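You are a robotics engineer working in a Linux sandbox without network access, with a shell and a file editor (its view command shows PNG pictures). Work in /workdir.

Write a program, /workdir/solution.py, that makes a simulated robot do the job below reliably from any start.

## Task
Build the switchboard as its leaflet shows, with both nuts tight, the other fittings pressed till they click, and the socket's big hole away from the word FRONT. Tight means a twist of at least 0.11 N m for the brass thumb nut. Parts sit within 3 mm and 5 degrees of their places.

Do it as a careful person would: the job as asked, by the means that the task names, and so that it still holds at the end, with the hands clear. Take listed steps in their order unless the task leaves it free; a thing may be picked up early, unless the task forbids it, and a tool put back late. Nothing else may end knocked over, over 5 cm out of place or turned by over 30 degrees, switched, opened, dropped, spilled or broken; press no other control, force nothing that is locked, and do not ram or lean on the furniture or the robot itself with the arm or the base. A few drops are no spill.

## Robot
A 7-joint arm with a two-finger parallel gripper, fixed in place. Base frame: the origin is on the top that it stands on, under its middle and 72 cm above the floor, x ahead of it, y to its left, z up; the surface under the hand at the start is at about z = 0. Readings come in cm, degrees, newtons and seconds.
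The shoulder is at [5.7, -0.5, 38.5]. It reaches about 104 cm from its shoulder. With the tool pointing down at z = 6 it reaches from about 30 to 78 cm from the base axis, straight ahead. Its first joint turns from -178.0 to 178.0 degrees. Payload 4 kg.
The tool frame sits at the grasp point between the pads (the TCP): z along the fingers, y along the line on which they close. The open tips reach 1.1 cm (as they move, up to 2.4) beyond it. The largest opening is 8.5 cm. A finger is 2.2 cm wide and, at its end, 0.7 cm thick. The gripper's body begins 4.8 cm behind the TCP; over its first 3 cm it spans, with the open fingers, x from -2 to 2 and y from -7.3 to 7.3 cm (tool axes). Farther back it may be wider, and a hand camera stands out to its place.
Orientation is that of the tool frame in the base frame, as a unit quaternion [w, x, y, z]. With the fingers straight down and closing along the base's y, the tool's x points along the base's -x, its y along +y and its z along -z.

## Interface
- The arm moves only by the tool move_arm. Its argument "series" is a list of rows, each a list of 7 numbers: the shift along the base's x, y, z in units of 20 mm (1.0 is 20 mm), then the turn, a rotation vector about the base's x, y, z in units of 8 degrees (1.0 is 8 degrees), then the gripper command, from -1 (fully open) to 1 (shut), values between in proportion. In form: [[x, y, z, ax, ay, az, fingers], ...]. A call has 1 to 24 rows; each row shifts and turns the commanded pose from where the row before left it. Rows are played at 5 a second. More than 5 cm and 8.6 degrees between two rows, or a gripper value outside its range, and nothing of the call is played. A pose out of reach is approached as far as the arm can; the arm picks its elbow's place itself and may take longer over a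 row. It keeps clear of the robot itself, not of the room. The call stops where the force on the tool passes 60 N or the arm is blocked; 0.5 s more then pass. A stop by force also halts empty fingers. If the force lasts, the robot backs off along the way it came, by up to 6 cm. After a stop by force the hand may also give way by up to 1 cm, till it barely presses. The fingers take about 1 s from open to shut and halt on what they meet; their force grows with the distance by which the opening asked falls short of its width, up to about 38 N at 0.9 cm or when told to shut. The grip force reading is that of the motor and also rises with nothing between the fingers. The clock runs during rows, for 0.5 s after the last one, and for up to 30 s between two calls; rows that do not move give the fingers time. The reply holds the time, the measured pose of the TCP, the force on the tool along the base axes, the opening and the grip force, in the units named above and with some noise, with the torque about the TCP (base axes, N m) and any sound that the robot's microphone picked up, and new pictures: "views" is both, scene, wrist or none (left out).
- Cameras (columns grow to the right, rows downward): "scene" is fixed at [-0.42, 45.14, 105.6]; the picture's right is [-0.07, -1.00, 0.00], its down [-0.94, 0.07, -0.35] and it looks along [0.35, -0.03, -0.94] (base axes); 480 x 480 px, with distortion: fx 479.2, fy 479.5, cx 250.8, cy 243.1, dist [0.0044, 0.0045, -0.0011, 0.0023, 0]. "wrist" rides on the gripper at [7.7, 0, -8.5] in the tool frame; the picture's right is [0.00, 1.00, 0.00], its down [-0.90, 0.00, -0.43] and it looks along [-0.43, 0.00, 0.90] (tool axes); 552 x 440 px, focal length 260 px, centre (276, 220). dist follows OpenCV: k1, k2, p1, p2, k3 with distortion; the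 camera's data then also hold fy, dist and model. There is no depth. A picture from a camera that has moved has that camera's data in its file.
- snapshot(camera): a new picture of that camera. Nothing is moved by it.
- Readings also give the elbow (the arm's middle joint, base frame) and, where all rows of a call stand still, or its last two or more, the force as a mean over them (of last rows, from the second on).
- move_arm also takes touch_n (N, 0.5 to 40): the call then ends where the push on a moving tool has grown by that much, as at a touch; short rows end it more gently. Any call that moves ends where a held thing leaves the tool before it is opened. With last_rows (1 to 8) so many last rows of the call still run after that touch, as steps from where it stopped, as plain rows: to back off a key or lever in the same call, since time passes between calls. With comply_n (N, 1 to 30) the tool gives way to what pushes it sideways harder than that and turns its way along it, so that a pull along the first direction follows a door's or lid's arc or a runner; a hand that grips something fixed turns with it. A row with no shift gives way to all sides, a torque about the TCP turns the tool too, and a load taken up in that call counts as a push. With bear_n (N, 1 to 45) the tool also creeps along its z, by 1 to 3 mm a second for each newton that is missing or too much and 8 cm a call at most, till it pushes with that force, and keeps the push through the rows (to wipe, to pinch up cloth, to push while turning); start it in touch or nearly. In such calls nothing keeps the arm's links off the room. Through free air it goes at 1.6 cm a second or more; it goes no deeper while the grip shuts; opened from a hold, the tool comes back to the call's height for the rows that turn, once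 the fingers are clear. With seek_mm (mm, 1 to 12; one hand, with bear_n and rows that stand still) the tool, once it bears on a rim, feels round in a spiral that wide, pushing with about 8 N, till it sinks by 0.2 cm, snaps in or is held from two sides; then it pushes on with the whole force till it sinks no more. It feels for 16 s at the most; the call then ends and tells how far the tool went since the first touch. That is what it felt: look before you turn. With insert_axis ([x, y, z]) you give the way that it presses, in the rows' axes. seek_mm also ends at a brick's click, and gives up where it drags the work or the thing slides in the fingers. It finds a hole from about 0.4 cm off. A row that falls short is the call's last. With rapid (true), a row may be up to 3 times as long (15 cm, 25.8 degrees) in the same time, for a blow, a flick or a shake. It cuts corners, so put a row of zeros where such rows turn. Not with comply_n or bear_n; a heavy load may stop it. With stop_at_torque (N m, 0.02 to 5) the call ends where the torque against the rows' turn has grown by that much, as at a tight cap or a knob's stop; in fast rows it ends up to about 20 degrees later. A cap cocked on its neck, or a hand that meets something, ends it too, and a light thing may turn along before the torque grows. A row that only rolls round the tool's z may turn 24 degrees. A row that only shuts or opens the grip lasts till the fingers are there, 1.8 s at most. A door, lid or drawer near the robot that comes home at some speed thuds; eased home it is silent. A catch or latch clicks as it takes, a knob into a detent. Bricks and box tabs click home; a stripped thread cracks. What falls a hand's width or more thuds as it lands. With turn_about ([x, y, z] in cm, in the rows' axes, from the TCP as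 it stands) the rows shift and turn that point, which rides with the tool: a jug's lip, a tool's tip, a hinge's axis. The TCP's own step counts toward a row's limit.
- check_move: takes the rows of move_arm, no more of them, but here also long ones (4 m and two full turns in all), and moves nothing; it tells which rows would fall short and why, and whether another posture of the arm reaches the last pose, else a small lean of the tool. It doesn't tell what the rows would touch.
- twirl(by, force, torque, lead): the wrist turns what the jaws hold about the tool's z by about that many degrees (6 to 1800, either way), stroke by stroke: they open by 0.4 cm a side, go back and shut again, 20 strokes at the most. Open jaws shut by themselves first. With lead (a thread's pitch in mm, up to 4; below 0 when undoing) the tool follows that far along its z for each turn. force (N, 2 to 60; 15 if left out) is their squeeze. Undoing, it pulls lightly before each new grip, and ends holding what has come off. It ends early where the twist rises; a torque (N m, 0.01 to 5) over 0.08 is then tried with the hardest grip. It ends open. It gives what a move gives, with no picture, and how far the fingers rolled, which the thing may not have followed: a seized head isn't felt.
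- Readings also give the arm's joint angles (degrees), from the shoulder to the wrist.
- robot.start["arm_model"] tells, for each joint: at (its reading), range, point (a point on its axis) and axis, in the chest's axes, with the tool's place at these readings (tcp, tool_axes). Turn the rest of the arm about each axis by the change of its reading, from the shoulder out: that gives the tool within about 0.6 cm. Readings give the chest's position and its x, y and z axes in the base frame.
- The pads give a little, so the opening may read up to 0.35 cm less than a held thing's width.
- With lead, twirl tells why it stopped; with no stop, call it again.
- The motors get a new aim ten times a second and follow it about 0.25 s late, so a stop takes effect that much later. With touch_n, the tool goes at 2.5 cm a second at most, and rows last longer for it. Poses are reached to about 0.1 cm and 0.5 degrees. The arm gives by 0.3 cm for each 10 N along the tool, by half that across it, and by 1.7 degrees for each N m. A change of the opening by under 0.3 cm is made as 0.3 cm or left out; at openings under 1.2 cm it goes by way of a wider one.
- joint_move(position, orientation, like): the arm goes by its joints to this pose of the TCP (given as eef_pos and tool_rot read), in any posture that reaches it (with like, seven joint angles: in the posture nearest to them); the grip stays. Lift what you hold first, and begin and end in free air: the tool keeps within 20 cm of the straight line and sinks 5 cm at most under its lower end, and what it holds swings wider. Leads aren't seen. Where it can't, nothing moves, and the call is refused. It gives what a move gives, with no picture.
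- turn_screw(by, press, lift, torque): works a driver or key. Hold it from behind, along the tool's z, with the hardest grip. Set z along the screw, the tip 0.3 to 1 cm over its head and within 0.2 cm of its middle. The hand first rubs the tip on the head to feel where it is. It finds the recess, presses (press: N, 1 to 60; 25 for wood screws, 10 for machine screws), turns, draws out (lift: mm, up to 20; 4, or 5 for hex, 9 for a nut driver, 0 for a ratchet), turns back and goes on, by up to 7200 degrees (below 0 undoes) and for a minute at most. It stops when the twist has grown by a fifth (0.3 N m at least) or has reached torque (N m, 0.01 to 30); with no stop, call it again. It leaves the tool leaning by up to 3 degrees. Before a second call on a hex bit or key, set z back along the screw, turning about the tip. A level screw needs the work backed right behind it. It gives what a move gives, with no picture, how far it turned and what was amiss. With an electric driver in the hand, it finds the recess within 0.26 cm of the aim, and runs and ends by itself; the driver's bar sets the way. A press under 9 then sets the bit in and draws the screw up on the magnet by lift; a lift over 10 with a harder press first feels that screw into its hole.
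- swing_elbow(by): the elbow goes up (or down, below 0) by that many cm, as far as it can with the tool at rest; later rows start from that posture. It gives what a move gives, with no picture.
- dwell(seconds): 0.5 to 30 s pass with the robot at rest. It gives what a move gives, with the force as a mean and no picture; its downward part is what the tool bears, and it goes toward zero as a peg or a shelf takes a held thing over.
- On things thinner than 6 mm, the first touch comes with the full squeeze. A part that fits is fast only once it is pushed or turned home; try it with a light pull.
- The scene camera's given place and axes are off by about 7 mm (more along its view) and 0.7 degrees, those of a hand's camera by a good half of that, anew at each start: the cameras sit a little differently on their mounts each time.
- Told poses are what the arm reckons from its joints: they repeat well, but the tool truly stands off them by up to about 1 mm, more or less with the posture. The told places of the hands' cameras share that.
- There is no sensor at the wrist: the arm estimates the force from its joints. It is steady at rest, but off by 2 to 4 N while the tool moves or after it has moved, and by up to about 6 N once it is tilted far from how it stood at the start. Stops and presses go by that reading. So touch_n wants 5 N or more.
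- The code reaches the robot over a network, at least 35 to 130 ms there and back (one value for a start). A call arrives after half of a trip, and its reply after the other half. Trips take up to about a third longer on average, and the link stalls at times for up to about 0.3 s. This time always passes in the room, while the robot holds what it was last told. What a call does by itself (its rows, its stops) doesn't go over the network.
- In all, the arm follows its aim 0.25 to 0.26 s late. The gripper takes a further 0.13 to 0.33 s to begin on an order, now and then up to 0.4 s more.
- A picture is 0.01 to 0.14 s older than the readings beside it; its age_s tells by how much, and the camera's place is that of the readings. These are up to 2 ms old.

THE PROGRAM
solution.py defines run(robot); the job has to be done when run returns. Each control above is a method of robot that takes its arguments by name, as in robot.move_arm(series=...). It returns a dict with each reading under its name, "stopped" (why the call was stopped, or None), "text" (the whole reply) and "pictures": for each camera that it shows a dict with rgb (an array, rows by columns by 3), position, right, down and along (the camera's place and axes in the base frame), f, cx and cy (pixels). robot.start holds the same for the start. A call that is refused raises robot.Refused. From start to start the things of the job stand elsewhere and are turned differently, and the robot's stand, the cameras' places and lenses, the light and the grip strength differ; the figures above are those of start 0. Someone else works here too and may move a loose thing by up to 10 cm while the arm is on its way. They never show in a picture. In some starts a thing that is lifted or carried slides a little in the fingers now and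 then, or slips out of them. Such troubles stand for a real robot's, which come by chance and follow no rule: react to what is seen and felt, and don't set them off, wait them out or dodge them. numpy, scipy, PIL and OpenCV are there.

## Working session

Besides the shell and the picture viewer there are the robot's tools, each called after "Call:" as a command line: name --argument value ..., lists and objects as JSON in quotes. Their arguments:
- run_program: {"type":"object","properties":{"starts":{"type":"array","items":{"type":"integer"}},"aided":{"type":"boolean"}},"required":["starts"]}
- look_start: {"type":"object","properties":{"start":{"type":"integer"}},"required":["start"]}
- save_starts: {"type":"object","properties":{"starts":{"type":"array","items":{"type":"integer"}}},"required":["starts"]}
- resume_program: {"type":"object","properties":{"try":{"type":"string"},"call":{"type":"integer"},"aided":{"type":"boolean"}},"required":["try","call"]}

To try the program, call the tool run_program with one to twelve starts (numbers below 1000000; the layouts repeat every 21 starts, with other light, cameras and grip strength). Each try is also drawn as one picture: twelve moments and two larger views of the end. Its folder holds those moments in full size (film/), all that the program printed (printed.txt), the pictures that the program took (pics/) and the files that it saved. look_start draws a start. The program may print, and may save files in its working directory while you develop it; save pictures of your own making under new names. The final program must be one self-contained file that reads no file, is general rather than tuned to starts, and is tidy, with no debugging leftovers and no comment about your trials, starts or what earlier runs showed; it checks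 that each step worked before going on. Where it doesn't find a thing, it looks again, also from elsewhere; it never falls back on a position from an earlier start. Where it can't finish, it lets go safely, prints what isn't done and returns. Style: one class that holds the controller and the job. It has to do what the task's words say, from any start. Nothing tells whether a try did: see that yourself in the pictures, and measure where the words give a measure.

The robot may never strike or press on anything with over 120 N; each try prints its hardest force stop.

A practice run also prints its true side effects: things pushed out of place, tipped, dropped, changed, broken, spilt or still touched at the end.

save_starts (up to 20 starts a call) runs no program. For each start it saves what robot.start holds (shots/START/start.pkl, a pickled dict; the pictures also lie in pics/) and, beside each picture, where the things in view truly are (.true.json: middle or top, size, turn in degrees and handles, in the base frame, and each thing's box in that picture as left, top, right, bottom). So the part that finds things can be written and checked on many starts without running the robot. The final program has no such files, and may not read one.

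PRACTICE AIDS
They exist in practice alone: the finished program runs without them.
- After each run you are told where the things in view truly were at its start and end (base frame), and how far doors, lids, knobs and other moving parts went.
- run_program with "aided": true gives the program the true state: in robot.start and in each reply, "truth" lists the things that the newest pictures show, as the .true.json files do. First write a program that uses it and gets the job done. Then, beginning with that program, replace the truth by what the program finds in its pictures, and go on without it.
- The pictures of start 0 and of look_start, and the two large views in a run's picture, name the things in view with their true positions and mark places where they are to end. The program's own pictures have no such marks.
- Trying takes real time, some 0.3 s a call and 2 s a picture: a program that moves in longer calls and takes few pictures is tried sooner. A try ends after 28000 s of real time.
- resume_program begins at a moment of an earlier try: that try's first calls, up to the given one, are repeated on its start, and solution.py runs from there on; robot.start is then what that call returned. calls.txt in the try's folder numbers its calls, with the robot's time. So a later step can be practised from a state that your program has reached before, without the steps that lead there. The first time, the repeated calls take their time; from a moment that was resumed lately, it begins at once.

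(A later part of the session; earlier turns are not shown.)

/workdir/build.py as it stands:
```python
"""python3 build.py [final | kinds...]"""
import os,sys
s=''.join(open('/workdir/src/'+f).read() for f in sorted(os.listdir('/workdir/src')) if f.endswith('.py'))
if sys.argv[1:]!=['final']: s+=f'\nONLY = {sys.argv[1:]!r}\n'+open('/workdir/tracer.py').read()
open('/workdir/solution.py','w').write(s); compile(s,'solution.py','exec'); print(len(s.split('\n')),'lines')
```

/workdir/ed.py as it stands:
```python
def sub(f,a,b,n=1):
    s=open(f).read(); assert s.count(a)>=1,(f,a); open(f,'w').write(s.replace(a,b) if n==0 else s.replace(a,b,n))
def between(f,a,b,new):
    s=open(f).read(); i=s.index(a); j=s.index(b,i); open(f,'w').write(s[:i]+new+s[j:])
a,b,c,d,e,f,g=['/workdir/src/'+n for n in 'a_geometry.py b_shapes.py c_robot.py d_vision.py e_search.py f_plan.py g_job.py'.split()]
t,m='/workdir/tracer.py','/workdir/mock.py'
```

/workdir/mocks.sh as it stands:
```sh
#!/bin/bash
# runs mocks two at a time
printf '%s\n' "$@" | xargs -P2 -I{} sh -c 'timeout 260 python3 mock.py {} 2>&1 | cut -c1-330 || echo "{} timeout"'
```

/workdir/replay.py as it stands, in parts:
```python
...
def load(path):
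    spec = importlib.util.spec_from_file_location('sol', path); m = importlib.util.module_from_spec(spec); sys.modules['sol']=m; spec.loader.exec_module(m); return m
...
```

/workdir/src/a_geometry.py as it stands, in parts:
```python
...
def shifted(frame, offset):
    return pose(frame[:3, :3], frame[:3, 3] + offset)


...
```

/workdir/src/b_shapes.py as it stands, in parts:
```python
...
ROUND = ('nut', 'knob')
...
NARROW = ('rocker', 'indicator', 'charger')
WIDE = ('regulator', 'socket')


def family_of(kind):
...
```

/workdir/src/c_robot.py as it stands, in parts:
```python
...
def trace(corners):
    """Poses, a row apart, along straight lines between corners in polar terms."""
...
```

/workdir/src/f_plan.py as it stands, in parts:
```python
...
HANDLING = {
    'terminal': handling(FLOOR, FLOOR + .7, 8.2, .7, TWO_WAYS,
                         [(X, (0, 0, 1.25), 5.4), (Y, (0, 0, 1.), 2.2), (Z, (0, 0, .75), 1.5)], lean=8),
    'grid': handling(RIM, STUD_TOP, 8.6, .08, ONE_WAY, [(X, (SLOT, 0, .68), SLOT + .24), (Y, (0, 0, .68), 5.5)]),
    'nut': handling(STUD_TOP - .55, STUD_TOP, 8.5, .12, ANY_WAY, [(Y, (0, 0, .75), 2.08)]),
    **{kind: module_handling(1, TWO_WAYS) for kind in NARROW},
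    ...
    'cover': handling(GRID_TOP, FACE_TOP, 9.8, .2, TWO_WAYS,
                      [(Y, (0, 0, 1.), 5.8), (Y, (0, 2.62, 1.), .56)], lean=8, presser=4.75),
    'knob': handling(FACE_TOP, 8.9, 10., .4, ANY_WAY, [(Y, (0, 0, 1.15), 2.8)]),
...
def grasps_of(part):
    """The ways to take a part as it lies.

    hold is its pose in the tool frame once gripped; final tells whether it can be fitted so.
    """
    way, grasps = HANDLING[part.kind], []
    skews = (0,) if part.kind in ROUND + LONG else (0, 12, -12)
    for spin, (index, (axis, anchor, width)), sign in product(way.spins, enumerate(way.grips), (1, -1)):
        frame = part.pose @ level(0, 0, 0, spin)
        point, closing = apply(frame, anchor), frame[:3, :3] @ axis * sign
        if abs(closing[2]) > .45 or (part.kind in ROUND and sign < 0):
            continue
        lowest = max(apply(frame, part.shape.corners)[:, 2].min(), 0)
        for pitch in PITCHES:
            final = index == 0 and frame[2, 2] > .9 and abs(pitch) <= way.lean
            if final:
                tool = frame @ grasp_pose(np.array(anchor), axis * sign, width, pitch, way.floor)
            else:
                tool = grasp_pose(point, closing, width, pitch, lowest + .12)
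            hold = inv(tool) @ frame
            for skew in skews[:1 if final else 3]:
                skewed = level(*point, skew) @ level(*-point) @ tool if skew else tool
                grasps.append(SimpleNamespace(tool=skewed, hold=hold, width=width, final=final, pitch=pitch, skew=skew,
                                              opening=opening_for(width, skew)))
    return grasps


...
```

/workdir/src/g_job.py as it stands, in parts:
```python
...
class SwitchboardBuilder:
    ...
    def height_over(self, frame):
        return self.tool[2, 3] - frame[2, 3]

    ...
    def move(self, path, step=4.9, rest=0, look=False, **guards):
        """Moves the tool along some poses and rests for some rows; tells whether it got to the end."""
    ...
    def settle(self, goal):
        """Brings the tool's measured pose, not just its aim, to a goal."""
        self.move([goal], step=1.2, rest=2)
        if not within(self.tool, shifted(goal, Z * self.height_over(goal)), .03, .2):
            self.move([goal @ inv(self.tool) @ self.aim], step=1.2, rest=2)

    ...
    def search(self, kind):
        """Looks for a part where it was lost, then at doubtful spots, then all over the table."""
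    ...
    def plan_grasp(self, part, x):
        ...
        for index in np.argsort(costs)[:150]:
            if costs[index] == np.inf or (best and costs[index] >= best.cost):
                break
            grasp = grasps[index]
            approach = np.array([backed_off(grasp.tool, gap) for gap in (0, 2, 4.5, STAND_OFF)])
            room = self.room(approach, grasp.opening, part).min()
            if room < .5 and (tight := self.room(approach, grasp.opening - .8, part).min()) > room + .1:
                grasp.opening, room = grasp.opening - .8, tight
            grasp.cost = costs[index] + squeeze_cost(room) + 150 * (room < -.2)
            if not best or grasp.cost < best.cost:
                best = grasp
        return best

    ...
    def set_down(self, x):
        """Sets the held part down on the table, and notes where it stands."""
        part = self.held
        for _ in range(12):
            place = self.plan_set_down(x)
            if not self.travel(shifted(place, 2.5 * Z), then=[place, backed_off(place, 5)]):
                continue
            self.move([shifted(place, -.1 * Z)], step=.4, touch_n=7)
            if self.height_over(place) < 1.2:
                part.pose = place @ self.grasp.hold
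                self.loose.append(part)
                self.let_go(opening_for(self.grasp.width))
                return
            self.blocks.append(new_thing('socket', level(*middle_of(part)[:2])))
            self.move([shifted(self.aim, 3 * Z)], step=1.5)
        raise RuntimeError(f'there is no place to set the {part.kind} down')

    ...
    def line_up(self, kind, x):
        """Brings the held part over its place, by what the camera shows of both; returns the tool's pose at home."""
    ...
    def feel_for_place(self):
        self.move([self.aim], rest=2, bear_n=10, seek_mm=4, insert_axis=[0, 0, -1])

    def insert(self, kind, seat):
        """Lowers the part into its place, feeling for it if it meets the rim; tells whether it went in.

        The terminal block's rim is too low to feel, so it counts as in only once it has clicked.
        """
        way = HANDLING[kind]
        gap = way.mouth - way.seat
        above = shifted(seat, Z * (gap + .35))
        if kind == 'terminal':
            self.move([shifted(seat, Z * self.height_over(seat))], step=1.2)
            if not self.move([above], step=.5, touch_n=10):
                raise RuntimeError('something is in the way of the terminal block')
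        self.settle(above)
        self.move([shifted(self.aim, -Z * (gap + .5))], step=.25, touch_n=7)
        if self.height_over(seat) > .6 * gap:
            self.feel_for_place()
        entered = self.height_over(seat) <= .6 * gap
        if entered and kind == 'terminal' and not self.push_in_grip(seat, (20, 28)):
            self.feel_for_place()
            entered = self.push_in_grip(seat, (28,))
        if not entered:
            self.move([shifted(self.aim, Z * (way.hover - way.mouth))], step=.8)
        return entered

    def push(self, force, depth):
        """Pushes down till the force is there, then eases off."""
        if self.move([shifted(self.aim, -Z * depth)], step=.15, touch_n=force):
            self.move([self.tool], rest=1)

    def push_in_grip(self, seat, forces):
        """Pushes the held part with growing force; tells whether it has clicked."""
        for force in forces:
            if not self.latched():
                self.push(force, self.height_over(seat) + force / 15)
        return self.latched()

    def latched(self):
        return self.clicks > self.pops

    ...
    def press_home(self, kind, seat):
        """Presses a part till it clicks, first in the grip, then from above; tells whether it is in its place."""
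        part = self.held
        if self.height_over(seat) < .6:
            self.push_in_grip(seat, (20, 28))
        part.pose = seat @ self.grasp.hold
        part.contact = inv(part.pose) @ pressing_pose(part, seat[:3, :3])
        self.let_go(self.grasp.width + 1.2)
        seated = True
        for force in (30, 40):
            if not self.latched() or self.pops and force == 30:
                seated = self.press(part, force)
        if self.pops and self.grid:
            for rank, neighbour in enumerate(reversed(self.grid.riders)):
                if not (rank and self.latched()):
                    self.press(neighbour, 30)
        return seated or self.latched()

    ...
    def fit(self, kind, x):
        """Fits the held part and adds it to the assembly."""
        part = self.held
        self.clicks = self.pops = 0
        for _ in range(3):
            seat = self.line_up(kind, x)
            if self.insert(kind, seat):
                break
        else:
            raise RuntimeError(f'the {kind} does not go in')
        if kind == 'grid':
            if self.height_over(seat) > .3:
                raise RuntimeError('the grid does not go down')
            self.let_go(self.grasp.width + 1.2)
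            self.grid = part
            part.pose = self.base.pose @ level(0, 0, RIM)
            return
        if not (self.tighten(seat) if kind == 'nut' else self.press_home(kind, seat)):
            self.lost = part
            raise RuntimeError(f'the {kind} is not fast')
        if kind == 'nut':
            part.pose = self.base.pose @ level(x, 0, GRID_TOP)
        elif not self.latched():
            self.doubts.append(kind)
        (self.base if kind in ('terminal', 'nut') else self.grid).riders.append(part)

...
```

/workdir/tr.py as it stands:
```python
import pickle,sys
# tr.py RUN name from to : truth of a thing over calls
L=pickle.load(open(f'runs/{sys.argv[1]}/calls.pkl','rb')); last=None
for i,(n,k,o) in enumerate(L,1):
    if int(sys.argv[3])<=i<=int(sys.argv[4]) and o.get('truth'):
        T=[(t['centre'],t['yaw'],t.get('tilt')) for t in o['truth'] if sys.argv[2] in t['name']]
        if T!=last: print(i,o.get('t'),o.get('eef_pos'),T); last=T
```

View /workdir/v/a.png

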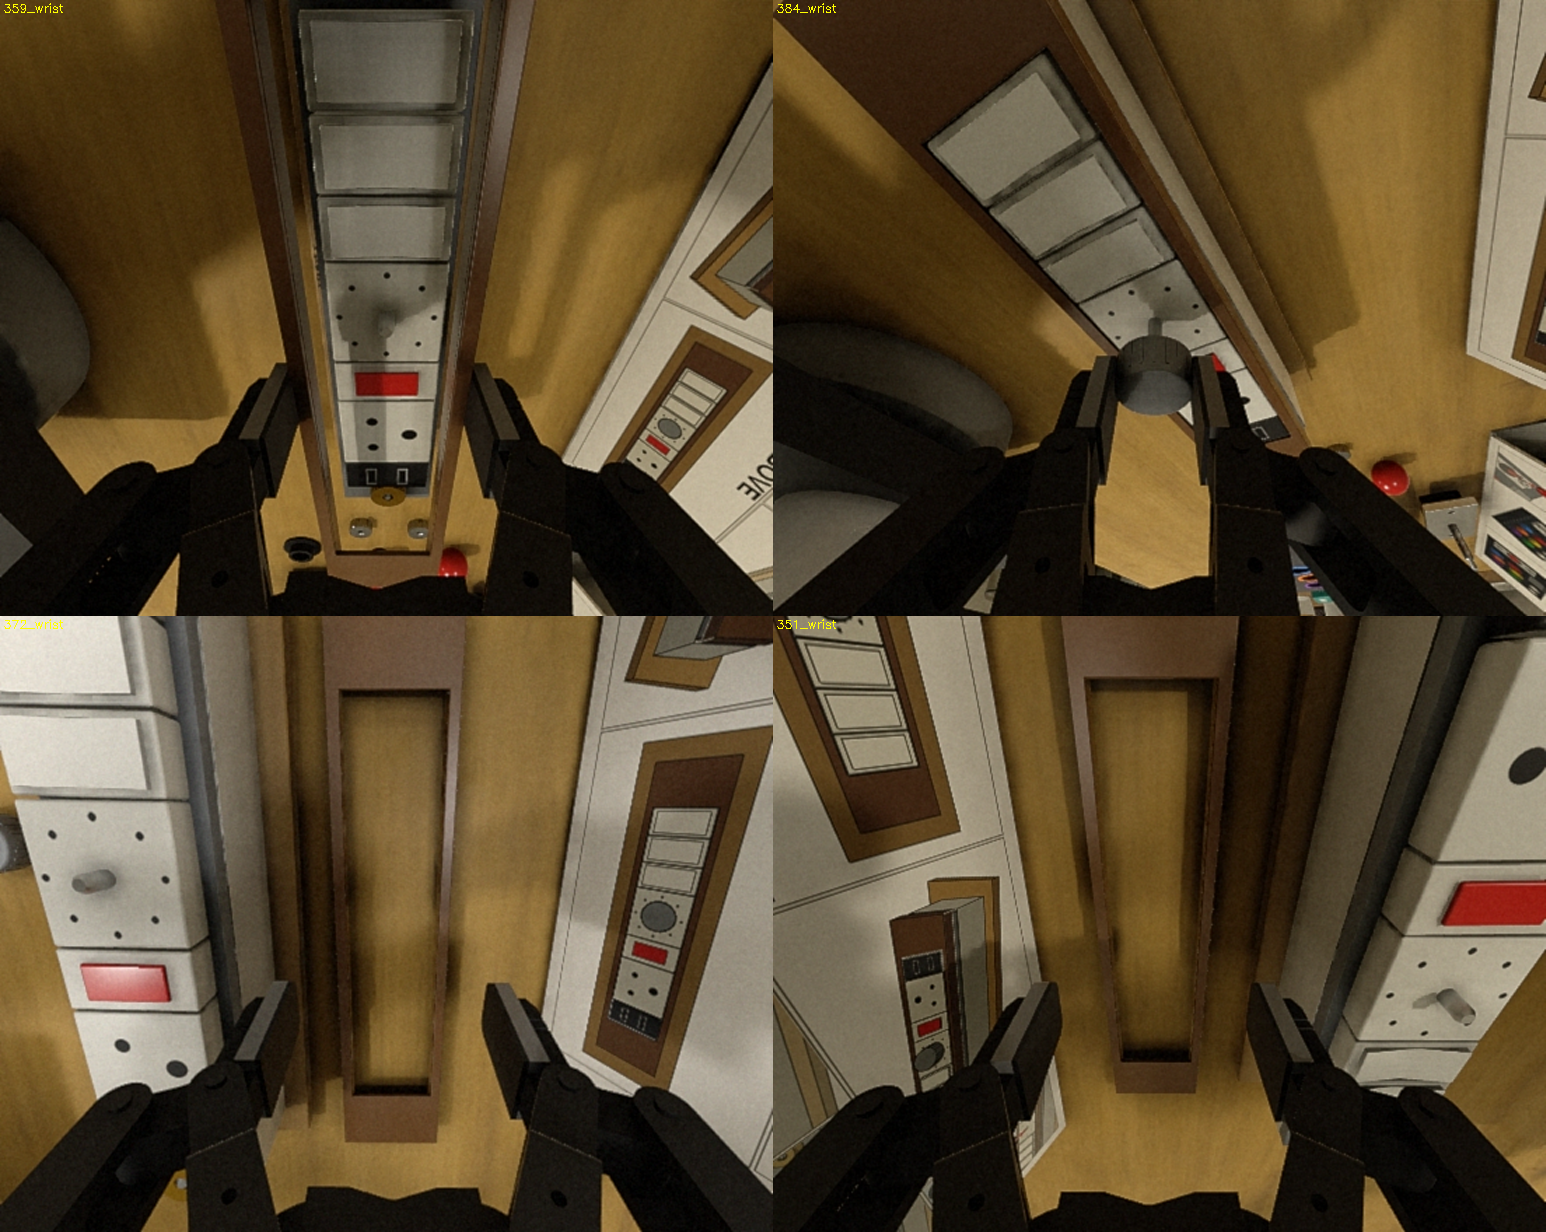

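```bash
cd /workdir && python3 tr.py 028_start8 "knob" 303 330; python3 - <<'E'
import pickle
L=pickle.load(open('/workdir/runs/028_start8/calls.pkl','rb'))
for i in range(305, 322): o=L[i][2]; print(i+1, L[i][0], o.get('eef_pos'), o.get('grip_width'), o.get('finger_force'))
E
grep -h "take() " runs/02[4-9]*/trace.txt | grep -c True;  grep -B4 "take() -> False" runs/02[4-9]*/trace.txt | grep -v "move_\|swing\|travel" | cut -c1-170 | tail -70; grep -l "w0.6 " runs/*/trace.txt
```

```text
303 928.3 [30.61, 37.67, 14.12] [([52.4, 70.2, 0.8], -18.0, 0)]
308 937.2 [51.9, 69.83, 2.73] [([58.5, 70.3, 0.8], -28.0, 0)]
321 959.3 [55.85, 68.93, 5.87] [([56.5, 69.2, 3.9], -28.0, 0)]
322 None None [([56.5, 69.3, 3.9], -28.0, 0)]
323 963.7 [22.12, 62.17, 5.18] [([22.7, 62.6, 3.2], -15.0, 0)]
324 965.7 [22.16, 62.32, 2.7] [([22.7, 62.7, 0.8], -15.0, 0)]
306 check_move None None None
307 move_arm [49.47, 68.67, 6.97] 4.39 0.0
308 move_arm [51.9, 69.83, 2.73] 4.39 0.1
309 move_arm [51.88, 69.85, 2.76] 0.0 23.3
310 move_arm [51.89, 69.85, 2.76] 4.37 0.1
311 move_arm [49.97, 68.9, 7.6] 4.37 0.1
312 swing_elbow [50.01, 68.92, 7.67] 4.37 0.0
313 check_move None None None
314 move_arm [48.48, 68.11, 8.54] 4.37 0.0
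315 check_move None None None
316 move_arm [54.7, 67.9, 8.57] 4.37 0.0
317 check_move None None None
318 move_arm [54.96, 68.46, 6.45] 4.37 0.0
319 move_arm [57.88, 69.93, 2.65] 4.37 0.1
320 move_arm [57.9, 70.03, 2.69] 2.76 30.6
321 move_arm [55.85, 68.93, 5.87] 2.76 30.6
322 check_move None None None
744
runs/024_start12/trace.txt-#216 t777 recognise() -> regulator[ 8.17 35.08  2.35] y69.2 up1.00 ag0.67 tr1.21 
runs/024_start12/trace.txt-#216 t777 plan_grasp() -> grasp[ 83.  44.   5.   4.  16. -14.] fin1 p-16 sk0 w4.5 c4 
runs/024_start12/trace.txt:#222 t787 take() -> False w6.08 
--
runs/024_start2/trace.txt-#35 t90 recognise() -> grid[15.81 30.71  0.37] y-101.7 up1.00 ag0.90 tr1.41 
runs/024_start2/trace.txt-#35 t90 plan_grasp() -> grasp[ 55.  32.   3.  15.   6. -67.] fin1 p-16 sk0 w2.6 c3 
runs/024_start2/trace.txt:#41 t99 take() -> False w4.16 
--
runs/027_start16/trace.txt-#90 t374 recognise() -> nut[12.07 61.24  0.45] y0.6 up1.00 ag0.71 tr1.27 
runs/027_start16/trace.txt-#90 t374 plan_grasp() -> grasp[ 84.  62.   3.   0.   0. -24.] fin1 p0 sk0 w2.1 c0 
runs/027_start16/trace.txt:#96 t383 take() -> False w3.67 
--
runs/027_start18/trace.txt:#261 t856 take() -> False w6.05 
--
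runs/028_start64/trace.txt-#47 t102 recognise() -> nut[19.13 47.72  0.45] y0.5 up1.00 ag0.71 tr1.28 
runs/028_start64/trace.txt-#47 t102 plan_grasp() -> grasp[ 75.  49.   3.   0.   0. -14.] fin1 p0 sk0 w2.1 c0 
runs/028_start64/trace.txt:#53 t110 take() -> False w3.67 
--
runs/028_start65/trace.txt-#16 t50 recognise() -> terminal[33.42 60.76  0.75] y-5.2 up1.00 ag0.69 tr1.26 
runs/028_start65/trace.txt-#16 t50 plan_grasp() -> grasp[  64.   62.    3.    3.   -8. -160.] fin1 p-8 sk0 w5.4 c7 
runs/028_start65/trace.txt:#22 t60 take() -> False w7.0 
--
runs/028_start8/trace.txt-#305 t933 recognise() -> knob[52.61 70.24  0.75] y-3.5 up1.00 ag0.87 tr1.34 
runs/028_start8/trace.txt-#305 t933 plan_grasp() -> grasp[ 64.  70.   3. -20. -26. -37.] fin0 p33 sk0 w2.8 c117 
runs/028_start8/trace.txt:#311 t943 take() -> False w4.37 
runs/024_start2/trace.txt
runs/027_start18/trace.txt
runs/027_start5/trace.txt
runs/027_start7/trace.txt
runs/027_start8/trace.txt
runs/027_start9/trace.txt
```

```bash
cd /workdir && cat > cs.py <<'E'
import glob, re, sys, collections
C = collections.defaultdict(collections.Counter)
for f in sorted(sum([glob.glob(f'/workdir/runs/{p}*/trace.txt') for p in sys.argv[1:]], [])):
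    for sec in open(f).read().split('===== ')[1:]:
        kind = sec.split("'")[1]
        if kind in ('nut', 'grid'): continue
        ev = []
        for l in sec.split('\n'):
            if 'seek_mm' in l: ev.append('seek')
            if 'insert() -> False' in l: ev.append('out')
            if 'insert() -> True' in l and float(l.split()[-1].strip('[]left')) > .6: ev.append('high')
            q = re.search(r"'touch_n': (\d+)", l)
            if q and int(q.group(1)) in (20, 28, 30, 40, 45) and 'snap' not in l and 'pop' not in l: ev.append(q.group(1))
            if 'heard' in l and ('snap' in l or 'pop' in l): ev.append((q.group(1) if q else '') + ('S' * l.count('snap')) + ('P' * l.count('pop')))
        C[kind][' '.join(ev)] += 1
for k, c in C.items(): print(k, dict(c))
E
python3 cs.py 027 028
```

```text
Traceback (most recent call last):
  File "/workdir/cs.py", line 11, in <module>
    if 'insert() -> True' in l and float(l.split()[-1].strip('[]left')) > .6: ev.append('high')
                                   ~~~~~^^^^^^^^^^^^^^^^^^^^^^^^^^^^^^^
ValueError: could not convert string to float: ''
```

```bash
cd /workdir && sed -i "s/float(l.split()\[-1\].strip('\[\]left'))/float(l.replace(']', ' ').split()[-1])/" cs.py && python3 cs.py 027 028
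```

```text
terminal {'20 28 30 40': 1, '20S': 21, '20 28S': 2}
rocker {'20S': 62, 'high 20S': 1, 'seek 20S': 3}
regulator {'20S': 22}
indicator {'20S': 20, '20S P 30S 30': 1, 'seek 20S': 1}
socket {'20S': 21, 'high 30S': 1}
charger {'20S': 15, '20 28S': 1, 'seek out seek out seek out 20S': 1, 'seek 20S': 3, 'high 20 28 30 40S': 1, 'seek S': 1}
cover {'': 1, '20 28S': 13, 'high 20 28S': 1, '20S': 6, '20 28 30 40': 1}
knob {'20S': 19, '': 1, 'seek 20S': 1}
```

```bash
cd /workdir && cat > e39.py <<'E'
from ed import *
sub(f, """                      [(Y, (0, 0, 1.), 5.8), (Y, (0, 2.62, 1.), .56)], lean=8, presser=4.75),""",
 """                      [(Y, (-2.2, 0, 1.), 5.8), (Y, (0, 2.62, 1.), .56), (Y, (0, -2.62, 1.), .56)],
                      lean=8, presser=4.75),""")
sub(f, "(part.kind in ROUND and sign < 0)", "(part.kind in (*ROUND, 'cover') and sign < 0)")
sub(g, "150 * (room < -.2)", "150 * (room < .1)")
between(g, "    def insert(", "    def push(", '''    def insert(self, kind, seat):
        """Lowers the part into its place, feeling for it if it meets the rim; tells whether it went in."""
        way = HANDLING[kind]
        gap = way.mouth - way.seat
        above = shifted(seat, Z * (gap + .35))
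        if kind == 'terminal':
            self.move([shifted(seat, Z * self.height_over(seat))], step=1.2)
            if not self.move([above], step=.5, touch_n=10):
                raise RuntimeError('something is in the way of the terminal block')
        self.settle(above)
        self.move([shifted(self.aim, -Z * (gap + .5))], step=.25, touch_n=7)
        if self.height_over(seat) > .6 * gap:
            self.feel_for_place()
        return self.height_over(seat) <= .6 * gap

''')
sub(g, "    def latched(self):", '''    def snap_in(self, seat):
        """Pushes home a part that may be resting on a rim too low to feel; tells whether it has clicked."""
        if not self.push_in_grip(seat, (20, 28)):
            self.feel_for_place()
        return self.push_in_grip(seat, (28,))

    def latched(self):''')
between(g, """        for _ in range(3):
            seat = self.line_up(kind, x)""", "        if kind == 'grid':", """        for tries_left in (2, 1, 0):
            seat = self.line_up(kind, x)
            if self.insert(kind, seat) and (kind not in SHALLOW or self.snap_in(seat) or not tries_left):
                break
            self.move([shifted(self.aim, Z * (way.hover - way.seat - self.height_over(seat)))], step=.8)
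        else:
            raise RuntimeError(f'the {kind} does not go in')
""")
sub(g, """        part = self.held
        self.clicks = self.pops = 0""", """        part, way = self.held, HANDLING[kind]
        self.clicks = self.pops = 0""")
sub(g, """        if self.height_over(seat) < .6:
            self.push_in_grip""", """        if kind not in SHALLOW and self.height_over(seat) < .6:
            self.push_in_grip""")
sub(g, "        for force in (30, 40):", "        for force in (30, 36, 42, 45):")
sub(b, "WIDE = ('regulator', 'socket')\n", "WIDE = ('regulator', 'socket')\nSHALLOW = ('terminal', 'cover', 'knob')\n")
E
PYTHONPATH=. python3 e39.py; python3 build.py; ./mocks.sh 10 19; grep -A12 "=== ('cover" v/trace19.txt | cut -c1-200
```

```text
1911 lines
The switchboard is built.
== 10 t 889 compute 62 calls 315 pics 47 lifts 20 refusals 0 noway 2 swings 10 [] []
The switchboard is built.
== 19 t 976 compute 71 calls 364 pics 48 lifts 23 refusals 9 noway 2 swings 14 ['joint_move', 'joint at its end', 'joint at its end', 'joint at its end', 'joint at its end', 'joint at its end'] []
===== ('cover', 0) t=910.6
#321 t911 plan_grasp() -> grasp[42. 49.  3. -0. -0. 49.] fin0 p0 sk0 w0.6 c101 
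#323 t913 travel() -> True P[41.9  32.66  9.64][-0. -0. 49.] q[ 64  52  34 100 -42  42  84] 
#323 t913 recognise() -> cover[39.3  32.61  0.64] y91.0 up1.00 ag0.94 tr1.54 
#323 t913 plan_grasp() -> grasp[42. 49.  3. -0. -0. 49.] fin0 p0 sk0 w0.6 c101 
  #326 move_ {'touch_n': 10} z2.64 F w2.16 
#328 t920 take() -> True w0.54 [-0.01 -2.62  2.65] rot[ 0.05  0.   -0.  ]
#328 t920 plan_set_down(0) -> P[12.07 40.31  2.65][ 0. -0. 19.] 
  #329 swing q[ 52  53  15  99 -23  31  69]
#331 t928 travel() -> True P[12.07 40.31  5.15][ 0. -0. 19.] q[ 88  49  10 115 -25  18  42] 
  #332 move_ {'touch_n': 7} z2.65 F w0.54 
#334 t932 plan_grasp() -> grasp[86. 42.  2.  0. -0. 14.] fin1 p0 sk0 w5.8 c1 
#336 t934 travel() -> True P[ 9.1  42.01  9.15][ 0. -0. 14.] q[ 96  44  15 112 -24  26  36] 
```

```bash
cd /workdir && grep -n "unwind\|travel() -> False\|check\|=====" v/trace19.txt | cut -c1-260; grep -c "unwind" runs/028*/trace.txt; grep -h "travel() -> False" runs/028*/trace.txt | wc -l
```

```text
22:===== ('terminal', 0) t=37.3
49:===== ('grid', 0) t=99.3
63:===== ('nut', -12.4) t=123.5
81:===== ('nut', 12.4) t=306.9
116:===== ('rocker', -9.4) t=501.1
134:#118 t545 unwind() -> True q[ 26   8   0 127   0  16 134]
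135:#118 t545 travel() -> False P[10.32 38.4   5.96][71. -6. 85.] q[ 26   8   0 127   0  16 134] c115 max[ 56  90  42 140  96  70  61] end[ 27  90  -4 128  76 -70  41] room12@16/19 elbow[44. 18. 40.]
156:  #146 check falls short joint at its end
157:  #147 check falls short joint at its end
158:  #148 check falls short joint at its end
159:  #149 check falls short joint at its end
160:  #150 check falls short joint at its end
161:  #151 check falls short joint at its end
162:  #152 check falls short joint at its end
163:  #153 check falls short joint at its end
164:  #154 check falls short joint at its end
166:#156 t610 unwind() -> True q[ 27   8   0 127   0  16 125]
184:===== ('rocker', -7.050000000000001) t=641.9
210:===== ('rocker', -4.7) t=689.9
220:#213 t709 unwind() -> True q[ 77  36 -12 110  12  35 100]
221:#213 t709 travel() -> False P[10.33 38.39  5.96][71. -6. 85.] q[ 77  36 -12 110  12  35 100] c369 max[ 99 114  47 130  24  39 129] end[-17 114 -46 127   6  -6 129] room-5@28/34 elbow[ 44. -14.  28.]
241:===== ('regulator', -1.175) t=747.0
269:===== ('indicator', 2.35) t=798.1
286:===== ('socket', 5.875) t=828.8
302:===== ('charger', 9.4) t=856.9
328:===== ('cover', 0) t=910.6
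354:===== ('knob', -1.175) t=952.8
runs/028_start10/trace.txt:2
runs/028_start15/trace.txt:5
runs/028_start63/trace.txt:0
runs/028_start64/trace.txt:0
runs/028_start65/trace.txt:8
runs/028_start66/trace.txt:5
runs/028_start67/trace.txt:1
runs/028_start69/trace.txt:1
runs/028_start75/trace.txt:0
runs/028_start8/trace.txt:1
runs/028_start82/trace.txt:3
runs/028_start83/trace.txt:2
25
```

```bash
cd /workdir && sed -n 116,183p v/trace19.txt | cut -c1-210 | grep -v "check falls"; grep -h "travel() -> False" runs/028_start65/trace.txt | cut -c1-250
```

```text
===== ('rocker', -9.4) t=501.1
#96 t501 plan_grasp() -> grasp[ 21.  35.   3.   1.   8. -10.] fin0 p-8 sk0 w4.5 c201 
#98 t504 travel() -> True P[35.86 12.02  9.82][  1.   8. -10.] q[ 10  42 -14 122  18  26 -27] 
#98 t504 recognise() -> rocker[35.79 11.98  1.1 ] y-168.8 up0.05 ag0.86 tr1.46 
#98 t504 plan_grasp() -> grasp[ 21.  35.   2.   1.   8. -10.] fin0 p-8 sk0 w4.5 c201 
  #101 move_ {'touch_n': 10} z2.45 F w6.1 
#103 t511 take() -> True w4.46 [ 2.96 -0.    1.05] rot[-57.08   0.     0.  ]
#103 t511 plan_set_down(-9.4) -> P[43.82 10.65  2.45][  4.   7. -32.] 
#105 t513 travel() -> True P[43.82 10.65  4.95][  4.   7. -32.] q[  6  51 -10 110   7  26 -39] 
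  #106 move_ {'touch_n': 7} z2.45 F w4.46 
#108 t517 plan_grasp() -> grasp[ 25.  32.   3. -11. -11. 135.] fin0 p-16 sk0 w4.5 c133 
#111 t526 travel() -> True P[41.46 11.51  9.58][-12. -11. 132.] q[ 56  46  39 134  76 -16  55] c86 max[ 21  52  16 132 125  30  38] end[ 16  52 -11 129 125  23  10] room18@0/25 elbow[37.  2. 67.]
#111 t526 recognise() -> indicator[44.64 10.36  1.1 ] y159.6 up0.05 ag0.94 tr1.53 
#111 t526 plan_grasp() -> grasp[ 25.  32.   3. -11. -11. 134.] fin0 p-16 sk0 w4.5 c127 
  #114 move_ {'touch_n': 10} z2.86 F w6.1 
#116 t533 take() -> True w4.46 [-2.72 -0.    2.71] rot[54.17 -0.   -0.  ]
#116 t533 plan_set_down(-9.4) -> P[10.32 38.4   3.46][71. -6. 85.] 
  #118 joint {} z31.0 F w4.46 
#118 t545 unwind() -> True q[ 26   8   0 127   0  16 134]
#118 t545 travel() -> False P[10.32 38.4   5.96][71. -6. 85.] q[ 26   8   0 127   0  16 134] c115 max[ 56  90  42 140  96  70  61] end[ 27  90  -4 128  76 -70  41] room12@16/19 elbow[44. 18. 40.]
#118 t545 plan_set_down(-9.4) -> P[53.01 14.02  3.46][-71.   4. -93.] 
#121 t555 travel() -> True P[53.01 14.02  5.96][-71.   4. -93.] q[ 98 108  69 104 -37  27 -85] c68 max[106 122  79 127  59  44 134] end[106 121  79 100 -56  44 -74] room2@29/30 elbow[-5. 34. 17.]
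  #122 move_ {'touch_n': 7} z3.47 F w4.46 
#124 t560 plan_grasp() -> grasp[31. 31.  3. -7. 15. 24.] fin0 p-16 sk0 w4.5 c207 
#127 t567 travel() -> True P[29.26 10.64  9.26][-6. 15. 23.] q[ 37  42   7 129   4  25  20] 
#127 t567 recognise() -> rocker[28.49  9.56  1.11] y-125.6 up0.05 ag0.76 tr1.35 
#127 t567 plan_grasp() -> grasp[31. 31.  3. -6. 15. 24.] fin0 p-16 sk0 w4.5 c202 
  #130 move_ {'touch_n': 10} z2.86 F w6.1 
#132 t574 take() -> True w4.46 [3.   0.   1.07] rot[-55.83  -0.     0.  ]
#132 t574 plan_set_down(-9.4) -> P[11.72 29.11  2.85][-12.  11.  49.] 
#134 t580 travel() -> True P[11.72 29.11  5.35][-12.  11.  49.] q[ 92  48   2 126  34  19  16] 
  #135 move_ {'touch_n': 7} z2.86 F w4.46 
#137 t585 plan_grasp() -> grasp[ 32.  33.   2.  43.  25. 120.] fin0 p50 sk12 w4.5 c138 
#139 t591 travel() -> True P[17.54 25.92  6.87][ 40.  30. 128.] q[-10  79 -48 119  23  32 107] 
#139 t591 recognise() -> rocker[11.19 29.58  1.1 ] y-40.0 up0.05 ag0.90 tr1.48 
#139 t591 plan_grasp() -> grasp[ 32.  33.   2.  43.  25. 120.] fin0 p50 sk12 w4.5 c134 
  #142 move_ {'touch_n': 10} z2.38 F w6.1 
#144 t598 take() -> True w4.46 [ 1.43 -0.    3.85] rot[-34.48   0.    -0.  ]
#144 t598 plan_set_down(-9.4) -> P[11.41 30.7   3.94][-0. 37.  0.] 
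  #145 swing q[ 21  65  -8 122 -54  40 182]
  #156 joint {} z31.0 F w4.46 
#156 t610 unwind() -> True q[ 27   8   0 127   0  16 125]
#158 t616 travel() -> True P[11.41 30.7   6.44][-0. 37.  0.] q[ 91  61  17  95 -15  64  14] 
  #159 move_ {'touch_n': 7} z3.94 F w4.46 
#161 t620 plan_grasp() -> grasp[80. 34.  5. -0.  8.  0.] fin1 p-8 sk0 w4.5 c4 
#163 t623 travel() -> True P[11.36 30.41 11.71][-0.  8.  0.] q[ 91  37  16 125 -20  28  20] 
#163 t623 recognise() -> rocker[11.27 29.53  1.92] y-100.3 up1.00 ag0.85 tr1.42 
#163 t623 plan_grasp() -> grasp[80. 34.  5.  0.  8. -0.] fin1 p-8 sk0 w4.5 c3 
  #166 move_ {'touch_n': 10} z4.79 F w6.1 
#168 t630 take() -> True w4.46 [0.76 0.   4.73] rot[-7.97  0.   -0.  ]
#170 t633 travel() -> True P[30.3  44.31 14.29][-4.  7. 27.] q[ 73  49  17  85 -11  55  36] 
#170 t633 measure_hold(pic) -> True [0.8  0.   4.65] rot[-8.07  0.03 -0.  ] rocker[30.3  44.45 11.49] y-89.9 up1.00 ag0.97 tr1.42
#170 t633 follow_assembly([1]) -> True base[30.32 35.02  3.7 ] y-90.0 up1.00 ag0.75 tr1.04 grid[30.31 35.04  6.  ] y-90.0 up1.00 ag0.86 tr1.52
#171 t635 settle(P[30.31 44.3  11.47][-4.  7. 26.]) -> None err[0.01 0.   0.  ][-0.  0.  0.]
  #172 move_ {'touch_n': 7} z8.99 F w4.46 
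#172 t638 insert() -> True left[0.01 0.   0.07]
  #173 move_ {'touch_n': 20} z8.99 F w4.46 heard: snap
#175 t642 press_home() -> True 
#175 t642 complete(rocker, -9.4) -> None 
#140 t618 travel() -> False P[10.31 38.43  6.02][71. -6. 85.] q[ 80  36  -7 110   7  35  30] c223 max[ 84 111  49 129  28  88 105] end[-14 111 -45 127  27  -8 105] room-2@31/36 elbow[ 43. -16.  26.]
#140 t618 travel() -> False P[15.44 29.61  6.02][ -30.   65. -155.] q[ 80  36  -7 110   7  35  30] c293 max[119  96  50 110  18 101 135] end[ 119   96   49   70  -18   92 -133] room-3@29/30 elbow[-15.  36.  34.]
#140 t618 travel() -> False P[36.86 56.29  6.02][-71.  -2. -88.] q[ 80  36  -7 110   7  35  30] c342 max[121 105  67 110  15  45 108] end[ 116  105   67   67   -6   41 -108] room-4@20/24 elbow[-16.  35.  29.]
#216 t760 travel() -> False P[46.88  4.93  9.18][  17.  -17. -134.] q[15 50  5 99  0 39 28] c79 max[ 41  71  53 132  65  38  68] end[-38  71 -51 126 -52 -34 -68] room8@27/28 elbow[ 38. -25.  51.]
#216 t760 travel() -> False P[46.68  3.53  8.55][  31.  -11. -110.] q[15 50  5 99  0 39 28] c76 max[ 57  81  58 131  64  38  41] end[-52  81 -58 126 -52 -31 -41] room3@27/28 elbow[ 32. -33.  43.]
#231 t789 travel() -> False P[16.95 35.25  9.58][   9.  -13. -145.] q[ 70  36  -6 110   6  35  20] c75 max[ 72  62  41 135  63  31  84] end[ 37  62 -41 131 -53 -31 -84] room18@24/25 elbow[37. 22. 57.]
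#254 t830 travel() -> False P[10.33 38.39  5.86][71. -6. 85.] q[ 70  38 -22 110  22  37 100] c82 max[111  97  34 140  86  38  73] end[  4  97 -26 128  75 -38  52] room6@19/24 elbow[48. -2. 37.]
```

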